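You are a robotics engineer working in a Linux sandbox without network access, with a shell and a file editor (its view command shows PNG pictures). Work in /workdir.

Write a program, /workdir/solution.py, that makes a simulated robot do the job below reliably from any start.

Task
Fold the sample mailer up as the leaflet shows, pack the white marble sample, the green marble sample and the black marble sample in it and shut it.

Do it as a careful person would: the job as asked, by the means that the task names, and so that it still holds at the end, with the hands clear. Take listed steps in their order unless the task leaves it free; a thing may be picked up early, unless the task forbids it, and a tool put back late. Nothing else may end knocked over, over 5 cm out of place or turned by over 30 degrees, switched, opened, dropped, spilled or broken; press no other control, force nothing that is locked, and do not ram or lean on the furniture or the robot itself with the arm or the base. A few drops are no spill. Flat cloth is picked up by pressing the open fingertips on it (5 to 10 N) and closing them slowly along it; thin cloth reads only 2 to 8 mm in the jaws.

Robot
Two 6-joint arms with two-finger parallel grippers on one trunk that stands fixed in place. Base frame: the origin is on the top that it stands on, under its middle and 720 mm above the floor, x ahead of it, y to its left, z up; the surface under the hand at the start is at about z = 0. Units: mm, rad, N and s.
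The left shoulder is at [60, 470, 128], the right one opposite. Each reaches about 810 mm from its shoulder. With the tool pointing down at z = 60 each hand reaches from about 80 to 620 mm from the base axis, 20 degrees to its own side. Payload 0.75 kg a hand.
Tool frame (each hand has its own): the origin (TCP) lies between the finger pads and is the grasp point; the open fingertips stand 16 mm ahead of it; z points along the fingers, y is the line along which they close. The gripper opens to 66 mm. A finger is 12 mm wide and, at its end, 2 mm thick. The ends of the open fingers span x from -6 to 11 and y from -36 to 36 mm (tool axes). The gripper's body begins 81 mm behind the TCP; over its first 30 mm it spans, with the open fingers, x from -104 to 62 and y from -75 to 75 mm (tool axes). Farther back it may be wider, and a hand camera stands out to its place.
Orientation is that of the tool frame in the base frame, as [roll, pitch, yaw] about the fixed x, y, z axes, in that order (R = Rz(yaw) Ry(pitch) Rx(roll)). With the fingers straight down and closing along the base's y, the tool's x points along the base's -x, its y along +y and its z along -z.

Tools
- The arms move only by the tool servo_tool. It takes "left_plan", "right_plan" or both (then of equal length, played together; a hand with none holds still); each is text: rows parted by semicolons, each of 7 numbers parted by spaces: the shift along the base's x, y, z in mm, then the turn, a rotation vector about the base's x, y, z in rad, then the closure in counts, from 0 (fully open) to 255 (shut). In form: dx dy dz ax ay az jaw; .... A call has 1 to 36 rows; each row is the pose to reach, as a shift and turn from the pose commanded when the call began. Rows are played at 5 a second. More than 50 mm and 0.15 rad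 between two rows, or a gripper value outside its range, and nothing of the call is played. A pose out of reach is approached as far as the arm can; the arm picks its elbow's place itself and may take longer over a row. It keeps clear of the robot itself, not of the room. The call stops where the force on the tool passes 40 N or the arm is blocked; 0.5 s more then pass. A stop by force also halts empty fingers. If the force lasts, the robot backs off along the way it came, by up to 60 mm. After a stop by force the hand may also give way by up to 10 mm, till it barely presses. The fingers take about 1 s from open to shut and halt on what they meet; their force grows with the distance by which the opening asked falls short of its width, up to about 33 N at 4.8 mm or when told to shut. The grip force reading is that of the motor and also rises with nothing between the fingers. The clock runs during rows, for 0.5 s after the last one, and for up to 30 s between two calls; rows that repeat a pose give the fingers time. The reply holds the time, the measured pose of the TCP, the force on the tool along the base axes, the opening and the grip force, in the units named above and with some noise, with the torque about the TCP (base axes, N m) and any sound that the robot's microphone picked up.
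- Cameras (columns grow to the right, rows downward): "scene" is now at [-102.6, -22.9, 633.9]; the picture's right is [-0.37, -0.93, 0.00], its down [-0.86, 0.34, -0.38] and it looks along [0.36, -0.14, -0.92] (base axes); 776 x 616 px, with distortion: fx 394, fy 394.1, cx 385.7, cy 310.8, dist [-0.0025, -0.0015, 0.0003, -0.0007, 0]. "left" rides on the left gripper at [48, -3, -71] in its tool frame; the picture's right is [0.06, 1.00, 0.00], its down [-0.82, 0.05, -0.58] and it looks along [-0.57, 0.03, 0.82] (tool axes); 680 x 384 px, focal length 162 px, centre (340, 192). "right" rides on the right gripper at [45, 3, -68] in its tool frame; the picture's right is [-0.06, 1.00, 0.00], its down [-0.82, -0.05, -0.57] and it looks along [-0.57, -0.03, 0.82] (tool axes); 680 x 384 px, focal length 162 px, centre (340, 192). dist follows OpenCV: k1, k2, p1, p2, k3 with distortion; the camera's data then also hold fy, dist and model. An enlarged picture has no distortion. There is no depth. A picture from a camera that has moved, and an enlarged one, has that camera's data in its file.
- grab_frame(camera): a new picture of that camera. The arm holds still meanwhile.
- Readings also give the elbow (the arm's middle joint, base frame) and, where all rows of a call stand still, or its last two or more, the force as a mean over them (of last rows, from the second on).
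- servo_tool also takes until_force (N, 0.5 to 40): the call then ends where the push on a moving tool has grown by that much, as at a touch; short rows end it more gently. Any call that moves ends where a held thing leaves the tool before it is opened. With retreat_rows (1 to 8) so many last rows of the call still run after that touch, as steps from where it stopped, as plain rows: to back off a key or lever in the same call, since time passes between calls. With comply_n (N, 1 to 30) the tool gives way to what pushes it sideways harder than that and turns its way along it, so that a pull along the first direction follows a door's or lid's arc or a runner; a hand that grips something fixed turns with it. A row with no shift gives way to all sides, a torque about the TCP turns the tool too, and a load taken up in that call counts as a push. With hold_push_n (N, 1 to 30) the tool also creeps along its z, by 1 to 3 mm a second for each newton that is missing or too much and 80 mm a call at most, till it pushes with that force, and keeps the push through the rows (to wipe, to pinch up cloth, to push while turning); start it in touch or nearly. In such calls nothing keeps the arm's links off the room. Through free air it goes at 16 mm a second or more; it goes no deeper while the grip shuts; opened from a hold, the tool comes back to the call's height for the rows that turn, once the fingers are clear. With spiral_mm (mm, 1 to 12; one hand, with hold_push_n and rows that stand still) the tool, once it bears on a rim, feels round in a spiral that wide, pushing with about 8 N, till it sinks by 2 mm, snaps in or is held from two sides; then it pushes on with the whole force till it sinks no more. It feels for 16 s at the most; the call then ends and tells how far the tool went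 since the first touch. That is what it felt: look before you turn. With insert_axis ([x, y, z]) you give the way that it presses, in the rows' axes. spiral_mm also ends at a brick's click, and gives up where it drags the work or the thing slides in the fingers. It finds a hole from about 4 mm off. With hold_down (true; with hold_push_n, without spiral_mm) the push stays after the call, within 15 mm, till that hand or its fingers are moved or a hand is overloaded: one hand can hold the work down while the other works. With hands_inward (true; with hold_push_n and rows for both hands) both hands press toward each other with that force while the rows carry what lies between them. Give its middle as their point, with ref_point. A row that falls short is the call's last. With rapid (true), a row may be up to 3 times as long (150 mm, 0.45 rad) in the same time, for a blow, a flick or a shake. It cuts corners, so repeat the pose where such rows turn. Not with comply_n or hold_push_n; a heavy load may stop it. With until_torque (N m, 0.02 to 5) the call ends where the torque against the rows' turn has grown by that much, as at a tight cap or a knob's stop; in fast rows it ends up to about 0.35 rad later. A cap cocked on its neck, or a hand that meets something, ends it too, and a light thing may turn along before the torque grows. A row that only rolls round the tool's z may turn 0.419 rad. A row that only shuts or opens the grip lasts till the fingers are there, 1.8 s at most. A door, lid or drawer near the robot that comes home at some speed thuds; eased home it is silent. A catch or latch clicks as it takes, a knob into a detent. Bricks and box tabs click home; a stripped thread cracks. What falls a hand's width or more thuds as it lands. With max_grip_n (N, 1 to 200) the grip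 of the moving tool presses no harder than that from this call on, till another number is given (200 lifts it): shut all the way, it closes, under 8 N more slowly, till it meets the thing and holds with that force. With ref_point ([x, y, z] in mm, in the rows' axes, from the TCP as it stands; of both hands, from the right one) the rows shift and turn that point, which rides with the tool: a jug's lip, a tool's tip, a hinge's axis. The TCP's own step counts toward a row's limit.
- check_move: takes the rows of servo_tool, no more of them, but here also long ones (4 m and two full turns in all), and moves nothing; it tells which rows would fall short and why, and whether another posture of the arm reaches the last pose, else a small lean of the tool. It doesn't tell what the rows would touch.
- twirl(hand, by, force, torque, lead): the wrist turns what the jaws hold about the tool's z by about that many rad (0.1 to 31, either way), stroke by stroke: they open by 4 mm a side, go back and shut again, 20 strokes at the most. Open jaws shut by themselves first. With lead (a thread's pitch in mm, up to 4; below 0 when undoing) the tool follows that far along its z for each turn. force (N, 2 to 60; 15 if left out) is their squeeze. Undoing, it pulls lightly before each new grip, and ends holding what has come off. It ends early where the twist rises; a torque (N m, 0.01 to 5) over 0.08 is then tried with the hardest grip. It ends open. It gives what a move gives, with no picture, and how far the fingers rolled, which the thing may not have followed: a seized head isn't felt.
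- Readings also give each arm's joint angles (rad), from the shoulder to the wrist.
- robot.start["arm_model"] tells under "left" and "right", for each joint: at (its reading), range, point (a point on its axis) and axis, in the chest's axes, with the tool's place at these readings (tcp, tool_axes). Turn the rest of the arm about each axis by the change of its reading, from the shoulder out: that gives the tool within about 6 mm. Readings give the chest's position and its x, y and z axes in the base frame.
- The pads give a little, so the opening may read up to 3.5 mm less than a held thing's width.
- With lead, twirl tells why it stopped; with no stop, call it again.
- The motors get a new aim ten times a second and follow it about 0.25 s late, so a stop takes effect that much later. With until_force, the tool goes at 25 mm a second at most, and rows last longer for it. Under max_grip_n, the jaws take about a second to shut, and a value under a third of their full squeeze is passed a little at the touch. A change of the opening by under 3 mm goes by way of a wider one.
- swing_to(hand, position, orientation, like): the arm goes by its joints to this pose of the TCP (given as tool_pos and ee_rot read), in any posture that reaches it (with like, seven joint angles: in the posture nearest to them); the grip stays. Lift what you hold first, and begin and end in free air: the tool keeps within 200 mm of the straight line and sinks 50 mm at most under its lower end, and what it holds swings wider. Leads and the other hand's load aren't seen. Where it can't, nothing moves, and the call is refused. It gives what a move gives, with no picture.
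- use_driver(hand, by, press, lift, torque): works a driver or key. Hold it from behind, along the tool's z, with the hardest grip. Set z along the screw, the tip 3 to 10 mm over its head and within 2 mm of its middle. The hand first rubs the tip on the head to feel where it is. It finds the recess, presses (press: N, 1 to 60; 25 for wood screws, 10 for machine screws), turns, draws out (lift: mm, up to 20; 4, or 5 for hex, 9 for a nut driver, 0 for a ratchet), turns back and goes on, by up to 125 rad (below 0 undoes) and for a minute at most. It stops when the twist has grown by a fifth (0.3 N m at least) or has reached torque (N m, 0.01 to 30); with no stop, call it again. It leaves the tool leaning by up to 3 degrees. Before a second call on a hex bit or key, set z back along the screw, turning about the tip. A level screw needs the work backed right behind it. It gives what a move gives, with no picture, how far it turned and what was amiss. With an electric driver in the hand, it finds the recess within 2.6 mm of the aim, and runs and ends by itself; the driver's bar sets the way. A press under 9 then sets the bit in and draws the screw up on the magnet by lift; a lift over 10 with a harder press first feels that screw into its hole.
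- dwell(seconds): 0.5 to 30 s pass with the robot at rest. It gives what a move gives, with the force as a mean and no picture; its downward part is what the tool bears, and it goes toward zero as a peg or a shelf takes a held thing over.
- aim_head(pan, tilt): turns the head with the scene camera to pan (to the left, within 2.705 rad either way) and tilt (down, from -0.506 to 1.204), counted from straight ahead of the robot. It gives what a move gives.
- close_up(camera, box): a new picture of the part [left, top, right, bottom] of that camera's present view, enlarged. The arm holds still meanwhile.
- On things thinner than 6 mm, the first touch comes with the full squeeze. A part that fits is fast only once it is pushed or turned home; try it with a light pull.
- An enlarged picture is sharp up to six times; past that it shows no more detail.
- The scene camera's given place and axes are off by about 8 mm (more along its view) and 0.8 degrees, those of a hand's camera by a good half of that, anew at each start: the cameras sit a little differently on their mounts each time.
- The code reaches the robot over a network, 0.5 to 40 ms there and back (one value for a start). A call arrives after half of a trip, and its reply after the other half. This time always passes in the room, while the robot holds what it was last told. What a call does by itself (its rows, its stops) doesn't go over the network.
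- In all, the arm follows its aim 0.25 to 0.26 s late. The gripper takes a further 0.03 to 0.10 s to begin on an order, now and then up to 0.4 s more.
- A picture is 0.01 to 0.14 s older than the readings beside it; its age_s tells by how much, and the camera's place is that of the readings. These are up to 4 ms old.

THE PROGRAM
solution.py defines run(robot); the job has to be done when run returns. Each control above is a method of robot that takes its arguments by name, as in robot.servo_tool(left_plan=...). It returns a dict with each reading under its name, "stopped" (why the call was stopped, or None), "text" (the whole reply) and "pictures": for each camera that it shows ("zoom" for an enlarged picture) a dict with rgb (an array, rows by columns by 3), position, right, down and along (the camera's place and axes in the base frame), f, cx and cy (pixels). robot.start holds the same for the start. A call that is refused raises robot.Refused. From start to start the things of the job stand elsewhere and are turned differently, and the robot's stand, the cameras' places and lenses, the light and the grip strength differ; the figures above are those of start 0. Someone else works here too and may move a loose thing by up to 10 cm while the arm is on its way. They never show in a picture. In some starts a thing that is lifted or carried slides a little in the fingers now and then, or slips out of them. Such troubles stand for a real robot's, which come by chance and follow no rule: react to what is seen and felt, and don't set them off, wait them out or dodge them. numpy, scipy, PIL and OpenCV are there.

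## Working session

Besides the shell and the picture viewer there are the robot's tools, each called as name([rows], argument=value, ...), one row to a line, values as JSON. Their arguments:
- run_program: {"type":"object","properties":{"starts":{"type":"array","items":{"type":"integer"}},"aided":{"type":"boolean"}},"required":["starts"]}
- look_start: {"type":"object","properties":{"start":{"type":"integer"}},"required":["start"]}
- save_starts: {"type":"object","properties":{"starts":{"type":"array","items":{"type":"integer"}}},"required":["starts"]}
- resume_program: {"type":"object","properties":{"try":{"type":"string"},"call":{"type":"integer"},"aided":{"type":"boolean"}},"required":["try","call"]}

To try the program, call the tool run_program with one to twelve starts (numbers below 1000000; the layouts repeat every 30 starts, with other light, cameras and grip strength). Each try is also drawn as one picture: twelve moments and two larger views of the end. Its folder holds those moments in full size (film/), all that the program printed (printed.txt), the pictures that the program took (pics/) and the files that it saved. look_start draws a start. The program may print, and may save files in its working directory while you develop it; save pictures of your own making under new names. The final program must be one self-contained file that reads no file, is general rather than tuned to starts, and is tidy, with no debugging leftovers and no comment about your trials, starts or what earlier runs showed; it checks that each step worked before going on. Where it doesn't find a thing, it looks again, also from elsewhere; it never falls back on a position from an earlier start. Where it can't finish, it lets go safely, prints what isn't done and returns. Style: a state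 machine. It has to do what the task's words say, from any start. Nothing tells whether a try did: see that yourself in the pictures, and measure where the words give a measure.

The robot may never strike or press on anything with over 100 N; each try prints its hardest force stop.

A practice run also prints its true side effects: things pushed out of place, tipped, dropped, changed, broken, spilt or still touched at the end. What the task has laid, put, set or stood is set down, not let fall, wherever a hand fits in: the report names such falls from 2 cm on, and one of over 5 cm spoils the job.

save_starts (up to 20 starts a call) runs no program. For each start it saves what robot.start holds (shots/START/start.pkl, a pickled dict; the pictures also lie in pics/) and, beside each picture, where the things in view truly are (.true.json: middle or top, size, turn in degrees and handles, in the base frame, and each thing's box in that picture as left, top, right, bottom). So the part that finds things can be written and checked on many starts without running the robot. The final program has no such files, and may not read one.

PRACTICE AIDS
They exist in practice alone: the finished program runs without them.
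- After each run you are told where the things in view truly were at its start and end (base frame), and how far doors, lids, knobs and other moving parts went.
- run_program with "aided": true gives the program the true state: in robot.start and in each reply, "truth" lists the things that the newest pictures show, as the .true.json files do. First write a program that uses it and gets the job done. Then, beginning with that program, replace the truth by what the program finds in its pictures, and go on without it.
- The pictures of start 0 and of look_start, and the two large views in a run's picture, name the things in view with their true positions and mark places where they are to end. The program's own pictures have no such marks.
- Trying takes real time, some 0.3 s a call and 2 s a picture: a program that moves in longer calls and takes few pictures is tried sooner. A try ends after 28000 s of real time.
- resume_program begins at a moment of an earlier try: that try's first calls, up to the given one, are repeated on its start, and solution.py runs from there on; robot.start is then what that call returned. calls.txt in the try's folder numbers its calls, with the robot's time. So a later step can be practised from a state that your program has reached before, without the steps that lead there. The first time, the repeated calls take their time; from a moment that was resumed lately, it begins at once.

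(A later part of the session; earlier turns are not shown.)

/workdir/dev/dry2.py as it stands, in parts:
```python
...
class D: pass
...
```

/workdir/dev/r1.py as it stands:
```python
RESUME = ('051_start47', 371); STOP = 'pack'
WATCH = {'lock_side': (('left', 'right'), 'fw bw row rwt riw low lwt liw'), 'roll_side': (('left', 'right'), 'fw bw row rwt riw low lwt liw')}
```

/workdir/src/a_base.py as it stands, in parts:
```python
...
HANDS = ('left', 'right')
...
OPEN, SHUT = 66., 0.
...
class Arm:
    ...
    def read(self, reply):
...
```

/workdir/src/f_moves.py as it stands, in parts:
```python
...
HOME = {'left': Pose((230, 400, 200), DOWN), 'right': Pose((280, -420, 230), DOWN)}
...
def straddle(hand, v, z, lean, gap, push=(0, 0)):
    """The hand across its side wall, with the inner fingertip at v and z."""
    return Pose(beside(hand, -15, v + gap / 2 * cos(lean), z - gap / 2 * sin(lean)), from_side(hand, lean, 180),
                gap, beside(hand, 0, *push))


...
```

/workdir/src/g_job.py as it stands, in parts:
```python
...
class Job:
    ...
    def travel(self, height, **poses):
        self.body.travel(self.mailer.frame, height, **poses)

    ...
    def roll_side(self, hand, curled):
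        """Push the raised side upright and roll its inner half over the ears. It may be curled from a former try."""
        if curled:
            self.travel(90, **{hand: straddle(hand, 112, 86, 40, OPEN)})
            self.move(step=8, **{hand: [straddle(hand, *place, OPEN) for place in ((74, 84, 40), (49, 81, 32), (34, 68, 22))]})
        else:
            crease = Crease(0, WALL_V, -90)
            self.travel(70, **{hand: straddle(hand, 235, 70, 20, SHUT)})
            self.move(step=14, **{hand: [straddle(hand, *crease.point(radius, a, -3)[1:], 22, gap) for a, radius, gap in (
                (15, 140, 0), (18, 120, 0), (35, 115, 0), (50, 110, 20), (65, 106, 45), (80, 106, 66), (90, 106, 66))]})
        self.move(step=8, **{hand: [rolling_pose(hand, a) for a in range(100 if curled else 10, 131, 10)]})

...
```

```bash
cd /workdir; cat src/c_cameras.py src/d_seeing.py src/e_room.py
```

```text
# ---------------------------------------------------------------- pictures

class View:
    """A picture with the lens and the place of its camera."""

    def __init__(self, picture, at=None, axes=None):
        self.picture, self.rgb = picture, picture['rgb']
        self.at = vec(*picture['position']) if at is None else at
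        if axes is None:
            axes = Rotation.from_matrix(np.array([picture['right'], picture['down'], picture['along']]).T).as_matrix()
        self.axes = axes
        self.focal = vec(picture['f'], picture.get('fy', picture['f']))
        self.centre = vec(picture['cx'], picture['cy'])

    def pixels(self, points):
        seen = (np.asarray(points, float) - self.at) @ self.axes
        flat = seen[..., :2] / np.maximum(seen[..., 2:], 1e-3)
        if self.picture.get('dist') is not None:
            k1, k2, p1, p2, k3 = self.picture['dist']
            a, b, r = flat[..., :1], flat[..., 1:], np.minimum((flat ** 2).sum(-1, keepdims=True), 2.5)
            flat = flat * (1 + k1 * r + k2 * r ** 2 + k3 * r ** 3) + np.concatenate(
                [2 * p1 * a * b + p2 * (r + 2 * a * a), p1 * (r + 2 * b * b) + 2 * p2 * a * b], -1)
        return flat * self.focal + self.centre

    def inside(self, pixels, margin=3):
        return ((pixels > margin) & (pixels < vec(*self.rgb.shape[1::-1]) - margin)).all(-1)

    def moved(self, step):
        """The same picture from a camera shifted (mm) and turned (mrad) by the step."""
        return View(self.picture, self.at + step[:3], turn(step[3:] * 1e-3) @ self.axes)

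    def carried(self, old, new):
        """The same picture from a camera that stands to the new frame as this one does to the old."""
        return View(self.picture, new.world(old.local(self.at)), new.axes @ old.axes.T @ self.axes)


def sample(image, pixels):
    """The image's values at the pixels."""
    pixels = np.asarray(pixels, np.float32)
    grid = pixels.reshape(-1, pixels.shape[-2], 2) - .5
    values = cv2.remap(image, grid[..., 0], grid[..., 1], cv2.INTER_LINEAR, borderMode=cv2.BORDER_REPLICATE)
    return values.reshape(pixels.shape[:-1] + image.shape[2:])


def cardness(rgb):
    """High on the card, lower on the wooden table."""
    colours = rgb.astype(np.float32)
    return cv2.GaussianBlur(1.3 * colours[..., 1] - colours[..., 2], (0, 0), .7)


def edge_normals(view, points, normals, tangents):
    """Where edge points lie in the picture, with the edges' directions and outward normals there."""
    pixels = view.pixels(points)
    along = view.pixels(points + .5 * tangents) - pixels
    along /= np.linalg.norm(along, axis=1)[:, None] + 1e-9
    across = np.c_[along[:, 1], -along[:, 0]]
    across *= np.sign(((view.pixels(points + .5 * normals) - pixels) * across).sum(1) + 1e-12)[:, None]
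    return pixels, along, across


def peaks(response, offsets, reach):
    """For each row, the offset and the height of the strongest response near the middle."""
    best = np.clip((response * np.exp(-.5 * (offsets / (.9 * reach)) ** 2)).argmax(1), 1, len(offsets) - 2)
    before, top, after = (response[np.arange(len(best)), best + k] for k in (-1, 0, 1))
    fine = np.clip(.5 * (before - after) / np.minimum(before - 2 * top + after, -1e-6), -1, 1)
    return offsets[best] + .5 * fine, top


def place_camera(view, blank, reaches=(22, 12, 6, 3, 2, 2)):
    """Fit a camera's place to the flat blank's edges. Returns the view and how many edge points agree."""
    points, normals = blank.world(FLAT_EDGES[0]), FLAT_EDGES[1] @ blank.axes.T
    image = cardness(view.rgb)
    bright = view.rgb.max(-1)
    hidden = cv2.dilate((bright < .42 * np.percentile(bright, 90)).astype(np.uint8), np.ones((5, 5))).astype(np.float32)
    for reach in reaches:
        pixels, along, across = edge_normals(view, points, normals, np.cross(normals, [0, 0, 1.]))
        offsets = np.arange(-reach - 1, reach + 1.01, .5)
        line = pixels[:, None] + offsets[:, None] * across[:, None]
        profile = sum(sample(image, line + k * along[:, None]) for k in (-1, 0, 1)) / 3
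        offset, height = peaks(profile[:, :-4] - profile[:, 4:], offsets[2:-2], reach)
        found = pixels + offset[:, None] * across
        good = (view.inside(pixels) & ((points - view.at) @ view.axes[:, 2] > 20) & (height > 5)
                & (sample(hidden, found) < .01))
        if good.sum() < 20:
            return view, 0
        for k in range(6):
            now = view.pixels(points[good])
            miss = ((found[good] - now) * across[good]).sum(1)
            slopes = np.stack([((view.moved(.01 * unit).pixels(points[good]) - now) * across[good]).sum(1) / .01
                               for unit in np.eye(6)], 1)
            scale = max(.35, reach / 4 * .75 ** k)
            weighted = slopes.T / (1 + (miss / scale) ** 2) ** (2 if k else 1)
            view = view.moved(np.linalg.solve(weighted @ slopes + 1e-3 * scale ** 2 * np.eye(6), weighted @ miss))
    return view, int((np.abs(miss) < .7).sum())


def level_camera(view, blank, reaches):
    """Fit height and tilt of the camera, and the blank's place, taking the camera's x, y and heading as given."""
    fitted, agree = place_camera(view, blank, reaches)
    yaw = np.degrees(turn_of(view.axes @ fitted.axes.T)[2])
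    old, new = Frame(*fitted.at[:2]), Frame(*view.at[:2], yaw)
    return fitted.carried(old, new), Frame(*new.world(old.local(blank.origin))[:2], blank.yaw + yaw), agree


def hand_view(arm, picture):
    """A hand camera's picture at the camera's calibrated place."""
    given = View(picture)
    at, axes = (given.at - arm.read_at) @ arm.read_axes, arm.read_axes.T @ given.axes
    return View(picture, arm.at + arm.axes @ (at + arm.mount[:3] - vec(0, 0, TIP_AHEAD)),
                arm.axes @ turn(arm.mount[3:]) @ axes)


def sighting(arm, given, fitted):
    """The linear equations that one located picture gives for joint errors, arm shift and camera mount."""
    at, axes, jacobian = arm.forward(arm.joints)
    jacobian[:3] += np.cross(jacobian[3:].T, given.at - at).T
    zero = np.zeros((3, 3))
    slopes = np.hstack([jacobian, np.vstack([np.eye(3), zero]), np.block([[axes, zero], [zero, axes]])])
    weights = vec(1, 1, 1, 200, 200, 200)
    return slopes * weights[:, None], np.r_[fitted.at - given.at, turn_of(fitted.axes @ given.axes.T)] * weights


def calibrate(arm, sightings):
    """Solve the sightings for the arm's errors. Returns the typical miss in mm."""
    slopes, seen = (np.concatenate(part) for part in zip(*sightings))
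    spread = vec(.02, .02, .02, .03, .03, .03, 10, 10, 1.5, 3, 3, 3, .006, .006, .006)
    weights = np.ones(len(seen))
    for _ in range(6):
        weighted = slopes.T * weights
        errors = np.linalg.solve(weighted @ slopes + np.diag(.5 / spread ** 2), weighted @ seen)
        miss = seen - slopes @ errors
        weights = 1 / (1 + (miss / 1.2) ** 2)
    arm.joint_error, arm.shift, arm.mount = errors[:6], errors[6:9], errors[9:]
    arm.correct()
    return 1.48 * float(np.median(np.abs(miss)))


# ---------------------------------------------------------------- finding things

def on_table(eye, points):
    """Where the lines from the eye through the points meet the table."""
    return eye[:2] + (points[..., :2] - eye[:2]) * eye[2] / (eye[2] - points[..., 2:])


class Chart:
    """A picture laid out on the table's plane, with x along its rows and y down its columns."""

    def __init__(self, view, low, high, scale, wood=None):
        self.eye, self.low, self.scale = view.at, vec(*low), scale
        x, y = np.meshgrid(*(np.arange(a, b, scale) for a, b in zip(low, high)))
        self.places = np.dstack([x, y, 0 * x])
        pixels = view.pixels(self.places)
        self.seen = view.inside(pixels, 1) & ((self.places - view.at) @ view.axes[:, 2] > 10)
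        self.rgb = sample(view.rgb.astype(np.float32), pixels)
        red, green, blue = cv2.split(cv2.GaussianBlur(np.log(self.rgb + 4), (0, 0), .8))
        tints = np.dstack([red - blue, green - (red + blue) / 2, red])
        self.wood = self.wood_among(tints[self.seen]) if wood is None else wood
        self.warmth, self.greenness, self.light = np.moveaxis(tints - self.wood, 2, 0).astype(np.float32)

    @staticmethod
    def wood_among(tints):
        """The commonest warm tint."""
        warm = tints[tints[:, 0] > np.percentile(tints[:, 0], 90) - .25]
        wood = np.median(warm[warm[:, 1] < np.median(warm[:, 1])], 0)
        for _ in range(4):
            wood = np.median(warm[(np.abs(warm - wood)[:, :2] < (.09, .035)).all(1)], 0)
        return wood

    def greyness(self):
        """From -1 on wood and card to 1 on grey, black, white or green things."""
        return np.clip((-self.warmth - .15) / .07 + np.maximum(-self.light - .5, 0) / .12, -1, 1) * self.seen

    def card(self):
        """From -1 on wood and on white things to 1 on card; 0 where the robot or a dark thing hides the table."""
        card = np.clip((.35 * self.warmth + self.greenness - .052) / .03, -1, 1)
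        grey = np.clip(self.greyness(), 0, 1)
        return (card * (1 - grey) - grey * (self.light > .15)).astype(np.float32) * self.seen

    def cells(self, points):
        """Where the points show in the chart."""
        return (on_table(self.eye, points) - self.low) / self.scale

    def cover(self, solids):
        """The part of the chart that convex solids cover."""
        mask = np.zeros(self.seen.shape, np.uint8)
        for corners in solids:
            cv2.fillConvexPoly(mask, cv2.convexHull(np.round(16 * self.cells(corners)).astype(np.int32)), 1, shift=4)
        return mask

    def total(self, evidence, solids):
        """The evidence summed over what the solids cover, in square millimetres."""
        mask = self.cover(solids)
        return cv2.mean(evidence, mask)[0] * cv2.countNonZero(mask) * self.scale ** 2

    def sweep(self, evidence, solids, about):
        """For each cell, the evidence summed over what the solids would cover if `about` were moved there."""
        mask = self.cover(solids)
        anchor = np.round(self.cells(about)).astype(int)
        left, top, width, height = cv2.boundingRect(np.vstack([cv2.findNonZero(mask)[:, 0], anchor]).astype(np.int32))
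        return self.scale ** 2 * cv2.filter2D(evidence, -1, mask[top:top + height, left:left + width].astype(np.float32),
                                              anchor=(int(anchor[0] - left), int(anchor[1] - top)),
                                              borderType=cv2.BORDER_CONSTANT)


def climb(score, spread, rounds):
    """The step from zero at which the score is highest, found by an evolution strategy."""
    random = np.random.default_rng(0)
    step, scatter = np.zeros(len(spread)), np.diag(np.square(spread, dtype=float))
    for _ in range(rounds):
        tries = random.multivariate_normal(np.zeros(len(step)), scatter, 14)
        tries = np.vstack([tries, -tries])
        best = tries[np.argsort([-score(step + each) for each in tries])[:7]]
        step, scatter = step + best.mean(0), .68 * scatter + .32 * best.T @ best / len(best)
    return step


def search_mailer(chart, mailer, yaws):
    """The mailer, folded as it is, at the place in the whole chart that it fits best."""
    evidence, middle = chart.card(), chart.places.mean((0, 1))
    best = -np.inf, None
    for yaw in yaws:
        sums = chart.sweep(evidence, Mailer(Frame(*middle[:2], yaw), mailer.angles).solids(), middle)
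        cell = np.unravel_index(sums.argmax(), sums.shape)
        best = max(best, (sums[cell], Frame(*chart.places[cell][:2], yaw)), key=lambda found: found[0])
    return Mailer(best[1], mailer.angles)


def fit_mailer(chart, mailer, creases, spread=3.):
    """Fit the mailer's place and its creases, each named with the angles between which it may stand.

    Returns the mailer and the area of it that lies where the chart shows bare table.
    """
    evidence, names = chart.card(), list(creases)

    def score(step):
        return chart.total(evidence, mailer.changed(names, step).solids()) - 1.5 * np.abs(step[3:]).sum()

    for rounds in (10, 26):
        for k, (name, (low, high)) in enumerate(creases.items()):
            steps = np.outer(np.r_[0, np.arange(low, high + 1, 4) - mailer.angles[name]], np.eye(3 + len(names))[3 + k])
            mailer = mailer.changed(names, max(steps, key=score))
        mailer = mailer.changed(names, climb(score, [spread, spread, spread / 3] + [2.5] * len(names), rounds))
        spread = 1.5
    bare = (cv2.GaussianBlur(evidence, (0, 0), 1.5) < -.5) & (chart.greyness() < 0) & (chart.cover(mailer.solids()) > 0)
    return mailer, cv2.countNonZero(cv2.erode(bare.astype(np.uint8), np.ones((3, 3)))) * chart.scale ** 2


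def colour_of(chart, frame):
    """Which of the three samples lies at the frame."""
    mask = chart.cover([frame.world(SAMPLE * (.92, .85, 1))]) > 0
    if np.percentile(chart.greenness[mask], 65) > .085:
        return 'green'
    return 'white' if np.percentile(chart.light[mask], 30) > -.25 else 'black'


def find_samples(chart, count=8):
    """The things in the chart that have a sample's outline, best first, each as (fit, colour, frame).

    The fit is 1 for a grey outline with clear table all round it, and 0 where the two look alike.
    """
    evidence, middle = chart.greyness() + ~chart.seen * np.float32(.5), chart.places.mean((0, 1))
    halo = SAMPLE * (42 / 35, 24.5 / 17.5, 1)

    def contrast(measure, frame):
        inner, outer = (measure([frame.world(solid)]) for solid in (SAMPLE, halo))
        area, whole = (chart.cover([frame.world(solid)]).sum() * chart.scale ** 2 + 1e-6 for solid in (SAMPLE, halo))
        return (inner / area - (outer - inner) / (whole - area + 1e-6)) / 2

    def fit(frame):
        return contrast(lambda solids: chart.total(evidence, solids), frame)

    yaws = np.arange(0, 180, 12)
    fits = np.array([contrast(lambda solids: chart.sweep(evidence, solids, middle), Frame(*middle[:2], yaw))
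                     for yaw in yaws])
    best, found = fits.max(0), []
    for _ in range(count):
        cell = np.unravel_index(best.argmax(), best.shape)
        if best[cell] < .35:
            break
        best[np.linalg.norm(chart.places - chart.places[cell], axis=2) < 38] = 0
        frame = Frame(*chart.places[cell][:2], yaws[fits[:, cell[0], cell[1]].argmax()])
        frame = frame.moved(climb(lambda step: fit(frame.moved(step)), [3, 3, 5], 14))
        found.append((fit(frame), colour_of(chart, frame), frame))
    return sorted(found, key=lambda each: -each[0])


class Eyes:
    """The cameras, with what has been learnt about the scene camera's mount."""
    PANS, TILT = (0, -.35, .35), 1.1
    TABLE = (-200, -640), (620, 440)

    def __init__(self, body):
        self.body, self.shift, self.twist = body, np.zeros(3), np.eye(3)
        self.view = self.wood = self.pan = None

    def scene_view(self, picture):
        given = View(picture)
        return View(picture, given.at + given.axes @ self.shift, given.axes @ self.twist)

    def overview(self, pan=0):
        """A chart of the whole table."""
        if pan != self.pan:
            self.body.call('aim_head', pan=pan, tilt=self.TILT)
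        self.pan, self.view = pan, self.scene_view(self.body.picture('scene'))
        chart = Chart(self.view, *self.TABLE, 4)
        self.wood = chart.wood
        return chart

    def close_view(self, points, pan=0):
        """An enlarged picture of the part of the scene in which the points lie."""
        if pan != self.pan:
            self.overview(pan)
        size, pixels = vec(*self.view.rgb.shape[1::-1]) - 1, self.view.pixels(points)
        half = size * min(.5, (np.ptp(pixels, axis=0) / size).max() / 2 + .015)
        middle = np.clip((pixels.min(0) + pixels.max(0)) / 2, half, size - half)
        reply = self.body.call('close_up', camera='scene', box=[int(x) for x in (*(middle - half), *(middle + half))])
        return self.scene_view(reply['pictures']['zoom'])

    def close_chart(self, points, scale, pan=0):
        view = self.close_view(points, pan)
        flat = on_table(view.at, points)
        return Chart(view, flat.min(0) - 10, flat.max(0) + 10, scale, self.wood)

    def hand_chart(self, hand, points, scale):
        view = hand_view(self.body.arms[hand], self.body.picture(hand))
        flat = on_table(view.at, points)
        return Chart(view, flat.min(0), flat.max(0), scale)

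    def level(self, blank):
        """Learn the scene camera's height and tilt from the flat blank. Returns the blank's place."""
        view = self.close_view(blank.world(slab(1.1 * OUTLINE, CARD)))
        fitted, blank, agree = level_camera(view, blank, (22, 12, 6, 3, 2, 2))
        if agree < 120:
            raise Failed('the edges of the blank are not to be seen')
        given = View(view.picture)
        self.shift, self.twist = (fitted.at - given.at) @ given.axes, given.axes.T @ fitted.axes
        self.view = self.scene_view(self.view.picture)
        return blank

    def samples(self, colours):
        """Where the samples of these colours lie. Those not seen at once are sought with the head turned."""
        found = {}
        for pan in self.PANS:
            for fit, colour, frame in find_samples(self.close_chart(block(-70, 590, -300, 380), 2, pan), 10):
                if fit > .74 and colour in colours:
                    found.setdefault(colour, frame)
            if len(found) == len(colours):
                return found
        raise Failed('the %s sample is not to be seen' % ' and the '.join(set(colours) - set(found)))


# ---------------------------------------------------------------- room on the table

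POLE, MOUNT = 30., 190.
HAND_CORNERS = np.array([(x, y, -97) for x in (-30, 30) for y in (-75, -35, 0, 35, 75)]
                        + [(x, y, -100) for x in (-104, -70, 62) for y in (-25, 25)] + [(0, 0, -WRIST_BEHIND)], float)
GRIPS = np.array([(u, side * v, 0) for side in (1, -1) for u, v in (
    (0, 182), (0, 117), (-30, 55), (30, 55), (40, 0), (85, 60), (-85, 60), (150, 50), (195, 50), (178, 100),
    (250, 40), (85, 112), (-85, 112))], float)


def lattice(low_u, high_u, low_v, high_v):
    return [(u, v, 0) for u in np.linspace(low_u, high_u, 2 + (high_u - low_u) // 25)
            for v in np.linspace(low_v, high_v, 2 + (high_v - low_v) // 25)]


BLANK_RIM = slab(rim(OUTLINE, 20, 5)[0], 0)[::2]
ROOM_FOR_WALLS = np.vstack([BLANK_RIM, lattice(280, 420, 0, 60)])
ROOM_FOR_SIDES = np.array(lattice(-60, 60, -215, 215) + lattice(-60, 0, 215, 350) + lattice(60, 160, -200, 130))


class Room:
    """How far each place on the table is from the things that have no part in the job."""

    def __init__(self, chart, solids, arms):
        self.low, self.scale = chart.low, chart.scale
        own = cv2.dilate(chart.cover(solids), np.ones((9, 9))) > 0
        for arm in arms.values():
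            own |= np.linalg.norm(chart.places[..., :2] - arm.points[0][:2], axis=2) < MOUNT
        x, y = chart.places[..., 0], chart.places[..., 1]
        own |= (x < -25) | (y < -480) | (x < 70) & (y < 170)
        taken = ((chart.greyness() > 0) | (chart.card() > 0) | ~chart.seen) & ~own
        taken = cv2.morphologyEx(taken.astype(np.uint8), cv2.MORPH_OPEN, np.ones((3, 3)))
        taken = cv2.morphologyEx(taken, cv2.MORPH_CLOSE, np.ones((5, 5)))
        outside, inside = (cv2.distanceTransform(mask, cv2.DIST_L2, 5) for mask in (1 - taken, taken))
        self.distance = (outside - inside) * chart.scale

    def clearance(self, points):
        cells = np.round((points[..., :2] - self.low) / self.scale).astype(int)
        cells = np.clip(cells, 0, np.array(self.distance.shape[::-1]) - 1)
        return self.distance[cells[..., 1], cells[..., 0]]

    def crowding(self, points, margin=12):
        """By how much the points come nearer to other things than the margin."""
        return max(0., margin - float(self.clearance(points).min()))

    def place_for(self, points, wish, shifts):
        """The place near the wished one at which the points are clear of other things."""
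        steps = [vec(x, y, yaw) for x in shifts[0] for y in shifts[1] for yaw in shifts[2]]
        return wish.moved(min(steps, key=lambda step: 8 * self.crowding(wish.moved(step).world(points))
                              + norm(step * (1, 1, 3))))

    def parking(self):
        """Three free places for the samples, side by side and left of where the mailer is folded."""
        spots = [Frame(x, 266, 90) for x in (-2, 58, 118)]
        return [self.place_for(SAMPLE * (1, 1.6, 0), spot, ([0], range(-16, 25, 8), [0])) for spot in spots]

    def middle(self, others):
        """A free place between the arms, away from the other places given."""
        spots = [Frame(x, y) for x in range(200, 301, 25) for y in range(-10, 91, 25)]
        return max(spots, key=lambda spot: min(110, self.clearance(spot.origin),
                                               *(norm(spot.origin - other.origin) for other in others))
                   - .1 * norm(spot.origin - (230, 40, 0)))

    def strain(self, arm, pose):
        """0 for a pose that the arm takes with ease; more near its joints' ends, the robot's pole or other things."""
        joints = arm.posture(pose)
        at, axes, _ = arm.forward(joints + arm.joint_error)
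        miss = norm(at + arm.shift + TIP_AHEAD * axes[:, 2] - pose.at)
        spare = min((joints - arm.range[:, 0]).min(), (arm.range[:, 1] - joints).min())
        stretch = norm((pose.at - WRIST_BEHIND * pose.axes[:, 2] - arm.points[0])[:2])
        corners = pose.at + HAND_CORNERS @ pose.axes.T
        from_pole = np.linalg.norm(corners[:, :2], axis=1).min() - POLE
        return (10 * max(0, miss - 2) + 150 * max(0, .3 - spare) + max(0, stretch - 550) + max(0, 35 - from_pole)
                + .25 * self.crowding(corners, 0))

    def way_for_blank(self, arms, start, goal):
        """The next place to slide the blank to: the goal, or one from which it gets there past other things."""
        def cost(stops):
            legs = list(zip(stops, stops[1:]))
            if not all(grips_for(arms, *leg) for leg in legs):
                return np.inf
            swept = np.array([frame.world(BLANK_RIM) for leg in legs for frame in between(*leg, 8)[1:]])
            turned_alone = sum(abs(a.step_to(b)[2]) for a, b in legs if len(grips_for(arms, a, b)) < 2)
            return 10 * self.crowding(swept) + 5 * turned_alone + sum(60 + norm(a.step_to(b) * (1, 1, 2)) for a, b in legs)

        ways = [[start, goal]] + [[start, Frame(x, y, start.yaw + share * start.step_to(goal)[2]), goal]
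                                  for x in range(60, 261, 40) for y in range(-170, 1, 40) for share in (0, .35, .7)
                                  if not start.near(Frame(x, y), 35) or share]
        return min(ways, key=cost)[1]


def between(start, goal, steps):
    return [start.moved(share * start.step_to(goal)) for share in np.linspace(0, 1, steps + 1)]


def grips_for(arms, start, goal):
    """Where on the flat blank each hand should press to slide it: two hands if they can, else the right one."""
    ways = np.array([frame.world(GRIPS) for frame in between(start, goal, 4)])[..., :2]
    usable = {}
    for hand, arm in arms.items():
        shoulder = arm.points[0][:2]
        reach = np.linalg.norm(ways - shoulder, axis=-1)
        nearest = np.clip((shoulder - ways) @ shoulder / reach ** 2, 0, 1)[..., None] * (ways - shoulder) + shoulder
        usable[hand] = np.flatnonzero(((reach > 230) & (reach < 570) & (np.linalg.norm(nearest, axis=-1) > 105)
                                       & (np.linalg.norm(ways, axis=-1) > 135) & (ways[..., 0] > -30)).all(0))
    lefts, rights = (ways[..., 1][:, usable[hand]] for hand in HANDS)
    apart = (lefts[:, :, None] - rights[:, None, :]).min(0)
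    if (apart > 190).any():
        left, right = np.unravel_index(np.where(apart > 190, np.abs(apart - 260), np.inf).argmin(), apart.shape)
        return {'left': GRIPS[usable['left'][left]], 'right': GRIPS[usable['right'][right]]}
    central = [grip for grip in GRIPS[usable['right']] if norm(grip - (40, 0, 0)) < 130]
    return {'right': min(central, key=lambda grip: norm(grip - (40, 0, 0)))} if central else {}
```

```bash
cd /workdir; python3 - <<'E'
import re
p='src/g_job.py'; s=open(p).read()
s=s.replace("straddle(hand, 112, 86, 40, OPEN)","straddle(hand, 112, 86, 28, OPEN)")
s=s.replace("((74, 84, 40), (49, 81, 32), (34, 68, 22))","((72, 84, 28), (48, 81, 27), (34, 68, 22))")
open(p,'w').write(s)
E
./mk; cat > /tmp/c.py <<'E'
import sys; sys.argv=['x','to=turn_mailer','29']
exec(open('/workdir/dev/dry2.py').read())
D.verbose=True
for h in HANDS:
    j.roll_side(h,True); j.body.travel(height=120, exact=False, **{h: HOME[h]})
E
cd dev; python3 /tmp/c.py 2>&1 | tail -30; cd ..; ./mk dbg2.py r1.py
```

```text
start 29
   turn_mailer roll_side 447 l [203. 167. 101.] q [ 1.  -0.2  2.3  0.4  0.7 -2.1] 
   turn_mailer roll_side 447 l [200. 141.  71.] q [ 1.  -0.1  2.3  0.5  0.6 -2.5] 
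   turn_mailer roll_side 448 l [200.  65.  56.] q [ 1.2  0.1  2.   0.2  0.7 -2.1] 
   turn_mailer roll_side 454 l [200.  72.  30.] q [ 1.2  0.3  1.9  0.1  0.8 -2. ] 
Traceback (most recent call last):
  File "/tmp/c.py", line 5, in <module>
    j.roll_side(h,True); j.body.travel(height=120, exact=False, **{h: HOME[h]})
                         ~~~~~~~~~~~~~^^^^^^^^^^^^^^^^^^^^^^^^^^^^^^^^^^^^^^^^^
  File "/workdir/src/a_base.py", line 351, in travel
    self.move(step=45, turn_step=7, **{hand: self.route(hand, frame, pose, height) for hand, pose in poses.items()})
    ~~~~~~~~~^^^^^^^^^^^^^^^^^^^^^^^^^^^^^^^^^^^^^^^^^^^^^^^^^^^^^^^^^^^^^^^^^^^^^^^^^^^^^^^^^^^^^^^^^^^^^^^^^^^^^^^
  File "/workdir/src/a_base.py", line 297, in move
    self.play({hand: poses[k:k + self.MAX_ROWS] for hand, poses in rows.items()},
    ~~~~~~~~~^^^^^^^^^^^^^^^^^^^^^^^^^^^^^^^^^^^^^^^^^^^^^^^^^^^^^^^^^^^^^^^^^^^^
  File "<string>", line 53, in play
AttributeError: 'NoneType' object has no attribute 'f_code'
```

```bash
cd /workdir/dev; sed -i 's/for h in HANDS:/for h in ["right"]:/; s/; j.body.travel.*$//' /tmp/c.py; cd ..; ./mk; cd dev; python3 /tmp/c.py 2>&1 | tail -6; cd ..; ./mk dbg2.py r1.py
```

```text
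start 29
   turn_mailer roll_side 447 r [ 207. -164.  102.] q [ 1.  -0.2  2.3  0.4  0.7 -2.2] 
   turn_mailer roll_side 447 r [ 200. -141.   71.] q [ 1.  -0.1  2.3  0.5  0.6 -2.5] 
   turn_mailer roll_side 448 r [200. -65.  56.] q [ 1.2  0.1  2.   0.2  0.7 -2.1] 
   turn_mailer roll_side 454 r [200. -72.  30.] q [ 1.2  0.3  1.9  0.1  0.8 -2. ] 
```

resume_program(try="051_start47", call=371, aided=true)

```text
start 47: the program ran to its end; ended at 1551 s after 975 calls; force stops 0; side effects: none; picture: runs/053_start47/film.png
truly, at the start (base frame, mm): sample mailer middle [61.0, -285.0, 2.0], turned -73.0 degrees; marble sample middle [266.0, -11.0, 8.0], turned -158.0 degrees; sample mailer inside top [65.0, -284.0, 3.0], turned -73.0 degrees; marble sample middle [419.0, 94.0, 8.0], turned -171.0 degrees; marble sample middle [157.0, 151.0, 8.0], turned 11.0 degrees; tumbler barrel middle [415.0, 425.0, 50.0], turned -90.0 degrees; thumb nut middle [395.0, 315.0, 8.0], turned 90.0 degrees; sample mailer right lid wing middle [253.0, -328.0, 2.0], turned to 0.0 degrees (shut 90.0, open 0.0); barrel lid middle [295.0, 315.0, 13.0], turned -90.0 degrees; sample mailer right back ear middle [174.0, -365.0, 2.0], turned to 0.0 degrees (shut 90.0, open 0.0); bearing block middle [240.0, 585.0, 14.0], turned -93.0 degrees; tumbler frame middle [365.0, 663.0, 48.0], turned -90.0 degrees; sample mailer right inner wall middle [115.0, -458.0, 2.0], turned to 0.0 degrees (shut 90.0, open 0.0); leaflet middle [629.0, 640.0, 133.0], turned -90.0 degrees; bearing block middle [240.0, 645.0, 14.0], turned -80.0 degrees; leaflet middle [521.0, -255.0, 133.0], turned -69.0 degrees
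truly, at the end (base frame, mm): sample mailer middle [214.0, 2.0, 2.0], turned -92.0 degrees; marble sample middle [111.0, 259.0, 8.0], turned -84.0 degrees; sample mailer inside top [218.0, 2.0, 3.0], turned -92.0 degrees; marble sample middle [52.0, 260.0, 8.0], turned -83.0 degrees; marble sample middle [-7.0, 263.0, 8.0], turned 96.0 degrees; barrel lid middle [292.0, 318.0, 13.0], turned -91.0 degrees; tumbler barrel middle [415.0, 425.0, 50.0], turned -90.0 degrees; bearing block middle [240.0, 585.0, 14.0], turned -93.0 degrees; thumb nut middle [395.0, 315.0, 8.0], turned 90.0 degrees; sample mailer left inner wall middle [220.0, 179.0, 24.0], turned to -0.4 degrees (shut 90.0, open 0.0); bearing block middle [240.0, 645.0, 14.0], turned -80.0 degrees; sample mailer left wall top middle [219.0, 151.0, 10.0], turned to 21.9 degrees (shut 90.0, open 0.0); leaflet middle [531.0, -253.0, 133.0], turned -72.0 degrees; sample mailer left lid wing middle [287.0, 98.0, 115.0], turned to 0.1 degrees (shut 90.0, open 0.0); sample mailer right lid wing middle [280.0, -98.0, 115.0], turned to 0.1 degrees (shut 90.0, open 0.0); bearing block middle [240.0, 705.0, 14.0], turned -98.0 degrees
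truly, parts that move: sample mailer right lid wing turns from 90 (shut) to 0 (open) degrees: 0 at the start, 0 to 0.3 on the way, 0.1 at the end; sample mailer right back ear turns from 90 (shut) to 0 (open) degrees: 0 at the start, 0 to 89.7 on the way, 89.4 at the end; sample mailer right inner wall turns from 90 (shut) to 0 (open) degrees: 0 at the start, 0 to 109 on the way, 96.8 at the end; sample mailer left inner wall turns from 90 (shut) to 0 (open) degrees: 0.2 at the start, -1 to 1.9 on the way, -0.4 at the end; sample mailer left lid wing turns from 90 (shut) to 0 (open) degrees: 0.1 at the start, 0.1 to 0.1 on the way, 0.1 at the end; sample mailer left wall top turns from 90 (shut) to 0 (open) degrees: 0.7 at the start, 0.5 to 22 on the way, 21.9 at the end; sample mailer left back ear turns from 90 (shut) to 0 (open) degrees: 69.6 at the start, 69.4 to 69.8 on the way, 69.6 at the end; sample mailer left outer wall turns from 90 (shut) to 0 (open) degrees: 0.7 at the start, 0.1 to 8 on the way, 6.3 at the end
Not done: rolling and locking the side walls; packing the samples; bending the tuck flap; shutting the lid (it did not take).
```

```bash
cd /workdir; dev/L 053_start47 0 2000 170 | head -120
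```

```text
/workdir/runs/053_start47
#371 t0 STATE side_walls cpu 0
#372 t0 look (209.6 3.8 1.8) bare 17 b=74 lo=-1 lt=-2 li=2 ro=39 rt=2 ri=4
#372 t0 true (210 13 2) lbe=70 lwt=1 riw=1
#380 t654 look (209.7 3.1 2.1) bare 25 b=88 ro=34
#380 t654 true (210 12 2) bw=87 fw=84 l=3 lbe=70 lfe=78 low=1 lwt=1 rbe=81
#388 t669 w roll_side 1579 fw=80 bw=87 row=85 rwt=5 riw=4 | r F[-0. -4. -1.] g65.4
#391 t673 w roll_side 1581 fw=82 bw=87 row=87 rwt=78 riw=51 | r F[-1. -2. 2.] g47.7
#401 t689 w lock_side 1588 fw=90 bw=85 row=89 rwt=96 riw=59 low=0 | r F[-1. -2. 2.] g28.5
#404 t691 w lock_side 1591 fw=90 bw=85 row=89 rwt=87 riw=78 low=0 | r F[1. 4. 0.] g19.4
#407 t692 w lock_side 1592 fw=90 bw=85 row=89 rwt=86 riw=79 low=0 | r F[-2. -3. 2.] g19.0
#410 t693 w lock_side 1593 fw=90 bw=85 row=89 rwt=86 riw=79 low=0 | r F[0. 1. 8.] g19.3
#413 t696 w lock_side 1594 fw=90 bw=85 row=89 rwt=86 riw=79 low=0 | r F[ 2. 7. 12.] g21.5
#416 t697 w lock_side 1595 fw=90 bw=85 row=89 rwt=83 riw=83 low=0 | r F[ 1. 2. -4.] g20.3
#419 t699 w lock_side 1591 fw=91 bw=85 row=90 rwt=71 riw=109 low=1 | r F[ 1. -3. -4.] g8.4
#422 t700 w lock_side 1592 fw=90 bw=85 row=90 rwt=77 riw=102 low=1 | r F[-0. -1. -2.] g16.8
#423 t702 !! lock_side:1593<side_walls:1508 heard: click, click
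#425 t702 w lock_side 1593 fw=90 bw=84 row=90 rwt=80 riw=100 low=1 | r F[-1. -5. 1.] g9.2
#428 t703 w lock_side 1594 fw=90 bw=84 row=90 rwt=82 riw=99 low=1 lwt=1 | r F[1. 3. 8.] g9.3
#431 t705 w lock_side 1595 fw=90 bw=84 row=90 rwt=82 riw=97 low=1 | r F[ 1. -0. -2.] g20.0
#434 t706 w lock_side 1599 fw=90 bw=84 row=90 rwt=82 riw=97 low=1 | r F[ 0. -1. -2.] g32.2
#437 t707 w lock_side 1600 fw=90 row=90 rwt=82 riw=97 low=1 | r F[-0. 0. -1.] g32.2
#441 t718 STATE side_walls cpu 3
#442 t718 look (213.6 1.5 2.2) bare 16 b=85 lo=-5 lt=3 li=2 ro=89
#442 t718 true (214 10 2) low=1 lwt=1
#463 t762 w roll_side 1579 fw=90 row=90 rwt=82 riw=97 low=1 lwt=1 | l F[ 0. 2. -1.] g65.8
#466 t766 w roll_side 1581 fw=90 bw=84 row=90 rwt=82 riw=97 low=1 lwt=1 | l F[ 0. 3. -0.] g47.9
#469 t768 w lock_side 1588 fw=90 row=90 rwt=82 riw=97 low=1 lwt=1 liw=0 | l F[-1. 3. 1.] g28.7
#472 t770 w lock_side 1591 fw=90 row=90 rwt=82 riw=97 low=1 lwt=1 liw=0 | l F[-1. -1. 0.] g1.9
#475 t771 w lock_side 1592 fw=90 row=90 rwt=82 riw=97 low=1 lwt=1 liw=0 | l F[-0. 0. 0.] g16.4
#478 t773 w lock_side 1593 fw=90 row=90 rwt=82 riw=97 low=1 lwt=1 liw=0 | l F[ 1. -1. 2.] g2.4
#481 t776 w lock_side 1594 fw=91 row=90 rwt=82 riw=97 low=1 lwt=1 liw=0 | l F[ 2. -2. 8.] g3.2
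#484 t777 w lock_side 1595 fw=91 row=90 rwt=82 riw=97 low=1 lwt=1 liw=0 | l F[ 0. -0. -2.] g19.6
#487 t779 w lock_side 1591 fw=91 row=90 rwt=82 riw=97 low=1 lwt=0 liw=0 | l F[-0. -1. 0.] g2.0
#490 t780 w lock_side 1592 fw=91 row=90 rwt=82 riw=97 low=1 lwt=0 liw=0 | l F[ 1. -0. 0.] g16.2
#493 t782 w lock_side 1593 fw=91 row=90 rwt=82 riw=97 low=1 lwt=0 liw=0 | l F[-1. 3. -0.] g2.1
#496 t784 w lock_side 1594 fw=91 row=90 rwt=82 riw=97 low=1 lwt=0 liw=0 | l F[ 2. -3. 10.] g2.8
#499 t785 w lock_side 1595 fw=91 row=90 rwt=82 riw=97 low=1 lwt=0 liw=0 | l F[-0. -0. -2.] g19.8
#502 t788 w lock_side 1591 fw=91 row=90 rwt=82 riw=97 low=1 lwt=0 liw=0 | l F[1. 1. 0.] g1.8
#505 t789 w lock_side 1592 fw=91 row=90 rwt=82 riw=97 low=1 lwt=0 liw=0 | l F[-0. 2. 1.] g16.1
#508 t791 w lock_side 1593 fw=91 row=90 rwt=82 riw=97 low=1 lwt=0 liw=0 | l F[ 1. -0. 3.] g2.4
#511 t793 w lock_side 1594 fw=91 row=90 rwt=82 riw=97 low=1 lwt=0 liw=0 | l F[ 2. -2. 7.] g2.8
#514 t794 w lock_side 1595 fw=91 row=90 rwt=82 riw=97 low=1 lwt=0 liw=0 | l F[ 0. 0. -2.] g19.3
#517 t796 w lock_side 1591 fw=91 row=90 rwt=82 riw=97 low=1 lwt=0 liw=0 | l F[-0. 1. 0.] g2.1
#520 t797 w lock_side 1592 fw=91 row=90 rwt=82 riw=97 low=1 lwt=0 liw=0 | l F[0. 1. 0.] g16.1
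#523 t799 w lock_side 1593 fw=91 row=90 rwt=82 riw=97 low=1 lwt=0 liw=0 | l F[ 2. -1. 4.] g2.3
#526 t801 w lock_side 1594 fw=91 row=90 rwt=82 riw=97 low=1 lwt=0 liw=0 | l F[ 1. -1. 15.] g2.6
#529 t802 w lock_side 1595 fw=91 row=90 rwt=82 riw=97 low=1 lwt=0 liw=0 | l F[-0. 1. -2.] g19.5
#532 t804 w lock_side 1591 fw=91 row=90 rwt=82 riw=97 low=1 lwt=0 liw=0 | l F[ 1. -0. 0.] g2.2
#535 t805 w lock_side 1592 fw=91 row=90 rwt=82 riw=97 low=1 lwt=0 liw=0 | l F[-1. 2. 1.] g16.2
#538 t807 w lock_side 1593 fw=91 row=90 rwt=82 riw=97 low=1 lwt=0 liw=0 | l F[-1. 3. 1.] g2.3
#541 t810 w lock_side 1594 fw=91 row=90 rwt=82 riw=97 low=1 lwt=0 liw=0 | l F[ 1. -2. 8.] g3.0
#544 t811 w lock_side 1595 fw=91 row=90 rwt=82 riw=97 low=1 lwt=0 liw=0 | l F[-0. -0. -1.] g19.6
#547 t814 w lock_side 1591 fw=91 row=90 rwt=82 riw=97 low=1 lwt=0 liw=0 | l F[-1. 2. 0.] g2.0
#550 t814 w lock_side 1592 fw=91 row=90 rwt=82 riw=97 low=1 lwt=0 liw=0 | l F[-0. -1. 1.] g16.1
#553 t816 w lock_side 1593 fw=91 row=90 rwt=82 riw=97 low=1 lwt=0 liw=0 | l F[-2. 1. -0.] g2.0
#556 t818 w lock_side 1594 fw=91 row=90 rwt=82 riw=97 low=1 lwt=0 liw=0 | l F[ 1. -2. 9.] g3.0
#559 t820 w lock_side 1595 fw=91 row=90 rwt=82 riw=97 low=1 lwt=0 liw=0 | l F[ 0. 0. -2.] g20.6
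#562 t821 w lock_side 1599 fw=91 row=90 rwt=82 riw=97 low=1 lwt=0 liw=0 | l F[-0. 3. 0.] g32.5
#565 t822 w lock_side 1600 fw=91 row=90 rwt=82 riw=97 low=1 lwt=0 | l F[-1. 0. -1.] g32.5
#569 t834 STATE side_walls cpu 5
#570 t834 look (215 3.6 1.5) bare 6 b=84 lo=-3 lt=1 li=-0 ro=88
#570 t834 true (215 12 2) 
#592 t878 w roll_side 1579 fw=89 row=90 rwt=82 riw=97 lwt=18 liw=-1 | l F[-1. 2. -1.] g66.0
#595 t882 w roll_side 1581 fw=89 row=90 rwt=82 riw=97 low=6 lwt=18 liw=-1 | l F[-0. 3. -0.] g48.0
#598 t885 w lock_side 1588 fw=89 row=90 rwt=82 riw=97 low=6 lwt=18 liw=-1 | l F[-1. 3. 0.] g28.4
#601 t887 w lock_side 1591 fw=89 row=90 rwt=82 riw=97 low=6 lwt=18 liw=-1 | l F[ 0. -4. -0.] g2.4
#604 t888 w lock_side 1592 fw=89 row=90 rwt=82 riw=97 low=6 lwt=18 liw=-1 | l F[ 0. -0. 1.] g16.2
#607 t890 w lock_side 1593 fw=89 row=90 rwt=82 riw=97 low=6 lwt=18 liw=-1 | l F[-2. 1. 0.] g3.3
#610 t892 w lock_side 1594 fw=91 row=90 rwt=82 riw=97 low=6 lwt=18 liw=-1 | l F[ 1. -3. 10.] g3.7
#613 t893 w lock_side 1595 fw=91 row=90 rwt=82 riw=97 low=6 lwt=18 liw=-1 | l F[-1. -0. -2.] g20.4
#616 t896 w lock_side 1591 fw=91 row=90 rwt=82 riw=97 low=6 lwt=18 liw=-1 | l F[ 1. -2. -2.] g2.6
#619 t897 w lock_side 1592 fw=91 row=90 rwt=82 riw=97 low=6 lwt=18 liw=-1 | l F[-1. -0. 1.] g16.2
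#622 t899 w lock_side 1593 fw=91 row=90 rwt=82 riw=97 low=6 lwt=18 liw=-1 | l F[-0. -2. 2.] g2.8
#625 t901 w lock_side 1594 fw=91 row=90 rwt=82 riw=97 low=6 lwt=18 liw=-1 | l F[ 1. -2. 8.] g3.5
#628 t902 w lock_side 1595 fw=91 row=90 rwt=82 riw=97 low=6 lwt=18 liw=-1 | l F[-0. -1. -2.] g19.9
#631 t905 w lock_side 1591 fw=91 row=90 rwt=82 riw=97 low=6 lwt=18 liw=-1 | l F[ 2. -4. 0.] g2.1
#634 t906 w lock_side 1592 fw=91 row=90 rwt=82 riw=97 low=6 lwt=18 liw=-1 | l F[ 0. -1. 1.] g16.1
#637 t908 w lock_side 1593 fw=91 row=90 rwt=82 riw=97 low=6 lwt=18 liw=-1 | l F[ 0. -2. 1.] g2.6
#640 t910 w lock_side 1594 fw=91 row=90 rwt=82 riw=97 low=6 lwt=18 liw=-1 | l F[ 1. -3. 8.] g3.7
#643 t912 w lock_side 1595 fw=91 row=90 rwt=82 riw=97 low=6 lwt=18 liw=-1 | l F[ 0. -0. -2.] g19.8
#646 t914 w lock_side 1591 fw=91 row=90 rwt=82 riw=97 low=6 lwt=18 liw=-1 | l F[ 0. -1. -1.] g2.2
#649 t915 w lock_side 1592 fw=91 row=90 rwt=82 riw=97 low=6 lwt=18 liw=-1 | l F[-0. -1. 0.] g16.2
#652 t917 w lock_side 1593 fw=91 row=90 rwt=82 riw=97 low=6 lwt=18 liw=-1 | l F[ 0. -1. 0.] g2.7
#655 t918 w lock_side 1594 fw=91 row=90 rwt=82 riw=97 low=6 lwt=18 liw=-1 | l F[ 2. -3. 10.] g3.0
#658 t920 w lock_side 1595 fw=91 row=90 rwt=82 riw=97 low=6 lwt=18 liw=-1 | l F[ 0. -1. -2.] g19.9
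#661 t922 w lock_side 1591 fw=91 row=90 rwt=82 riw=97 low=6 lwt=18 liw=-1 | l F[-2. -1. 0.] g1.9
#664 t924 w lock_side 1592 fw=91 row=90 rwt=82 riw=97 low=6 lwt=18 liw=-1 | l F[-1. 2. -0.] g16.2
#667 t926 w lock_side 1593 fw=91 row=90 rwt=82 riw=97 low=6 lwt=18 liw=-1 | l F[ 0. -1. 3.] g2.5
#670 t928 w lock_side 1594 fw=91 row=90 rwt=82 riw=97 low=6 lwt=18 liw=-1 | l F[ 2. -1. 9.] g3.2
#673 t930 w lock_side 1595 fw=91 row=90 rwt=82 riw=97 low=6 lwt=18 liw=-1 | l F[-0. -0. -2.] g20.2
#676 t932 w lock_side 1591 fw=91 row=90 rwt=82 riw=97 low=6 lwt=18 liw=-1 | l F[-2. 0. 0.] g2.1
#679 t933 w lock_side 1592 fw=91 row=90 rwt=82 riw=97 low=6 lwt=18 liw=-1 | l F[-2. 0. 2.] g16.0
#682 t935 w lock_side 1593 fw=91 row=90 rwt=82 riw=97 low=6 lwt=18 liw=-1 | l F[-0. 1. 1.] g2.3
#685 t937 w lock_side 1594 fw=91 row=90 rwt=82 riw=97 low=6 lwt=18 liw=-1 | l F[ 2. -3. 9.] g3.4
#688 t939 w lock_side 1595 fw=91 row=90 rwt=82 riw=97 low=6 lwt=18 liw=-1 | l F[ 1. -1. -1.] g19.3
#691 t940 w lock_side 1599 fw=91 row=90 rwt=82 riw=97 low=6 lwt=18 liw=-1 | l F[-1. 1. 1.] g32.4
#694 t941 w lock_side 1600 fw=91 row=90 rwt=82 riw=97 low=6 lwt=18 | l F[ 0. 0. -2.] g32.4
#698 t953 STATE side_walls cpu 8
#699 t953 look (215.3 2.2 1.1) bare 17 b=83 lo=1 lt=-0 li=28 ro=88
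#699 t953 true (216 11 1) liw=-1 low=6 lwt=18
#721 t998 w roll_side 1579 fw=89 row=90 rwt=82 riw=97 lwt=19 liw=-1 | l F[-1. 2. 0.] g65.6
#724 t1002 w roll_side 1581 fw=89 row=90 rwt=82 riw=97 low=6 lwt=19 liw=-1 | l F[-1. 2. -1.] g47.9
#727 t1004 w lock_side 1588 fw=89 row=90 rwt=82 riw=97 low=6 lwt=19 liw=-1 | l F[-1. 3. 1.] g28.0
#730 t1007 w lock_side 1591 fw=89 row=90 rwt=82 riw=97 low=6 lwt=19 liw=-1 | l F[ 1. -4. -0.] g2.2
#733 t1008 w lock_side 1592 fw=89 row=90 rwt=82 riw=97 low=6 lwt=19 liw=-1 | l F[0. 1. 0.] g16.1
#736 t1010 w lock_side 1593 fw=89 row=90 rwt=82 riw=97 low=6 lwt=19 liw=-1 | l F[-0. -1. 0.] g2.7
#739 t1012 w lock_side 1594 fw=91 row=90 rwt=82 riw=97 low=6 lwt=19 liw=-1 | l F[-0. -3. 8.] g3.5
#742 t1014 w lock_side 1595 fw=91 row=90 rwt=82 riw=97 low=6 lwt=19 liw=-1 | l F[ 0. -0. -2.] g19.4
#745 t1016 w lock_side 1591 fw=91 row=90 rwt=82 riw=97 low=6 lwt=19 liw=-1 | l F[-1. 2. -1.] g2.2
#748 t1016 w lock_side 1592 fw=91 row=90 rwt=82 riw=97 low=6 lwt=19 liw=-1 | l F[ 0. -1. 1.] g16.2
#751 t1019 w lock_side 1593 fw=91 row=90 rwt=82 riw=97 low=6 lwt=19 liw=-1 | l F[-0. -1. 0.] g2.6
#754 t1021 w lock_side 1594 fw=91 row=90 rwt=82 riw=97 low=6 lwt=19 liw=-1 | l F[ 0. -3. 8.] g3.5
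#757 t1023 w lock_side 1595 fw=91 row=90 rwt=82 riw=97 low=6 lwt=19 liw=-1 | l F[ 0. 0. -1.] g20.0
#760 t1025 w lock_side 1591 fw=91 row=90 rwt=82 riw=97 low=6 lwt=19 liw=-1 | l F[-0. -2. -1.] g2.2
#763 t1026 w lock_side 1592 fw=91 row=90 rwt=82 riw=97 low=6 lwt=19 liw=-1 | l F[-1. 2. 0.] g16.3
#766 t1028 w lock_side 1593 fw=91 row=90 rwt=82 riw=97 low=6 lwt=19 liw=-1 | l F[ 1. -2. 3.] g2.1
#769 t1029 w lock_side 1594 fw=91 row=90 rwt=82 riw=97 low=6 lwt=19 liw=-1 | l F[ 2. -2. 18.] g2.1
#772 t1031 w lock_side 1595 fw=91 row=90 rwt=82 riw=97 low=6 lwt=19 liw=-1 | l F[ 0. 0. -2.] g19.6
#775 t1033 w lock_side 1591 fw=91 row=90 rwt=82 riw=97 low=6 lwt=19 liw=-1 | l F[-0. -0. 0.] g2.2
```

```bash
cd /workdir; dev/T 053_start47 442 462 200; dev/T 051_start47 345 371 200 | grep -i raise; dev/L 051_start47 0 371 150 | grep cal
```

```text
#442 t718 look:1216<side_walls:1486 close_up
#443 t723 grip_front_wall:1525<side_walls:1496 | r [-61.6 -61.8 82.1] e[-2.3 -1 -2.2] F[1 0 -1] g39.8
#444 t724 grip_front_wall:1525<side_walls:1496 | r [-61.6 -61.8 82.1] e[-0.4 -0.6 -0.9] F[-1 -0 -2] g39.8
#445 t726 grip_front_wall:1526<side_walls:1496 | r [-61.6 -48 34] e[-0.2 -0.4 -0.8] F[-0 1 0] g39.8
#446 t728 grip_front_wall:1527<side_walls:1496 | r [-56.6 -48 34] e[-2 -1.2 -1.3] F[-1 -2 0] g1.7
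#447 t732 raise_side:1561<side_walls:1498 | l [-30 205.7 38.4] e[2.2 0.2 3.1] F[2 0 1] g65.9
#448 t732 raise_side:1561<side_walls:1498 | l [-30 205.7 38.4] e[2 0 1.2] F[0 -1 1] g65.9
#449 t733 raise_side:1561<side_walls:1498 | l [-30 205.7 38.4] e[-0.4 0.5 -0.3] F[2 -1 -0] g65.9
#450 t734 raise_side:1562<side_walls:1498 | r [-56.6 -51.8 38] e[-0.9 -0.9 -1.3] F[1 4 -1] g1.8
#451 t736 raise_side:1563<side_walls:1498 | l [-30 178.8 36.5] e[-0.4 0.6 0] F[-1 2 1] g65.9
#452 t737 raise_side:1564<side_walls:1498 | r [-56.6 -48 34] e[0.9 -0.2 0.7] F[-1 -5 3] g1.7
#453 t738 raise_side:1565<side_walls:1498 | r [-56.6 -48 34.7] e[0.9 -0.3 -0] F[-0 -4 19] g1.7
#454 t743 raise_side:1566<side_walls:1498 | l [-30 73.6 136] e[1.2 -0.2 1.3] F[-1 1 -0] g65.9
#456 t749 raise_side:1568<side_walls:1498 | l [-30 193 100] e[-0.6 -0 2.3] F[2 -2 -1] g65.9
#457 t755 roll_side:1578<side_walls:1500 | l [-16.5 230.8 73] e[0.8 0.5 1.5] F[-0 0 -1] g0.0
#458 t756 roll_side:1578<side_walls:1500 | l [-15 235 70] e[1.6 -0.1 2.4] F[1 -2 -1] g0.0
#459 t757 roll_side:1578<side_walls:1500 | l [-15 235 70] e[1.3 -0.6 2.2] F[2 1 2] g0.0
#460 t758 roll_side:1578<side_walls:1500 | l [-15 235 70] e[-0.4 0.2 -0] F[1 -0 1] g0.0
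#461 t762 roll_side:1579<side_walls:1500 | l [-15 121.9 95.1] e[1.9 1.4 1] F[0 2 -1] g65.8
#462 t762 roll_side:1579<side_walls:1500 grab_frame
#361 t614 raise_side:1537<side_walls:1488 | r [-30 -205.7 38.4] e[0.1 0.2 -0] F[2 0 2] g66.2
#362 t615 raise_side:1538<side_walls:1488 | l [-56.6 51.8 38] e[0.4 -0.4 1.9] F[0 -3 -1] g1.7
#363 t616 raise_side:1539<side_walls:1488 | r [-30 -178.8 36.5] e[-0.7 -0.2 -2.2] F[-1 -2 2] g66.2
#364 t617 raise_side:1540<side_walls:1488 | l [-56.6 48 34] e[2.1 0.9 1.9] F[-0 4 1] g1.7
#365 t618 raise_side:1541<side_walls:1488 | l [-56.6 48 35.9] e[2.2 0.8 -0.7] F[1 -4 7] g1.7
#366 t624 raise_side:1542<side_walls:1488 | r [-30 -73.6 136] e[-0.4 -1.9 -2.2] F[-1 -3 -1] g66.2
#368 t630 raise_side:1544<side_walls:1488 | r [-30 -193 100] e[0.1 -0.4 -0.6] F[2 1 -1] g66.2
#129 t173 STATE calibrate_arms cpu 14
#143 t195 cal left 6 miss 0.48 [-33.5 -5.1 -4. 100.1 17.1 11. ] [ 1.1 -6.2 -1. ]
#145 t200 cal left 7 miss 0.48 [-34.3 -6.8 -2.5 100.3 15.4 10. ] [ 0.7 -6.3 -1.2]
#147 t205 cal left 8 miss 0.46 [-33.5 -6.1 -3.4 100.1 15.1 11.1] [ 0.9 -5.9 -1.2]
#149 t209 cal left 9 miss 0.42 [-32.8 -6.8 -2.6 100.2 14.8 11.8] [ 1.2 -5.9 -1.5]
#162 t232 cal right 6 miss 0.44 [ -1.9 5.2 1.3 -6.6 -17.7 56.3] [-5.5 -9.6 -0.1]
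#164 t237 cal right 7 miss 0.45 [ -2.6 -0.4 7.2 -8.1 -18.4 56.4] [-5.9 -8.1 0.2]
#166 t243 cal right 8 miss 0.51 [ -2.9 -1.8 8.8 -8.5 -18. 56.5] [-6. -7.4 -0.2]
#168 t246 cal right 9 miss 0.57 [ -2. 5. 2.5 -7.6 -18.8 56.8] [-6.2 -9.3 0.1]
```

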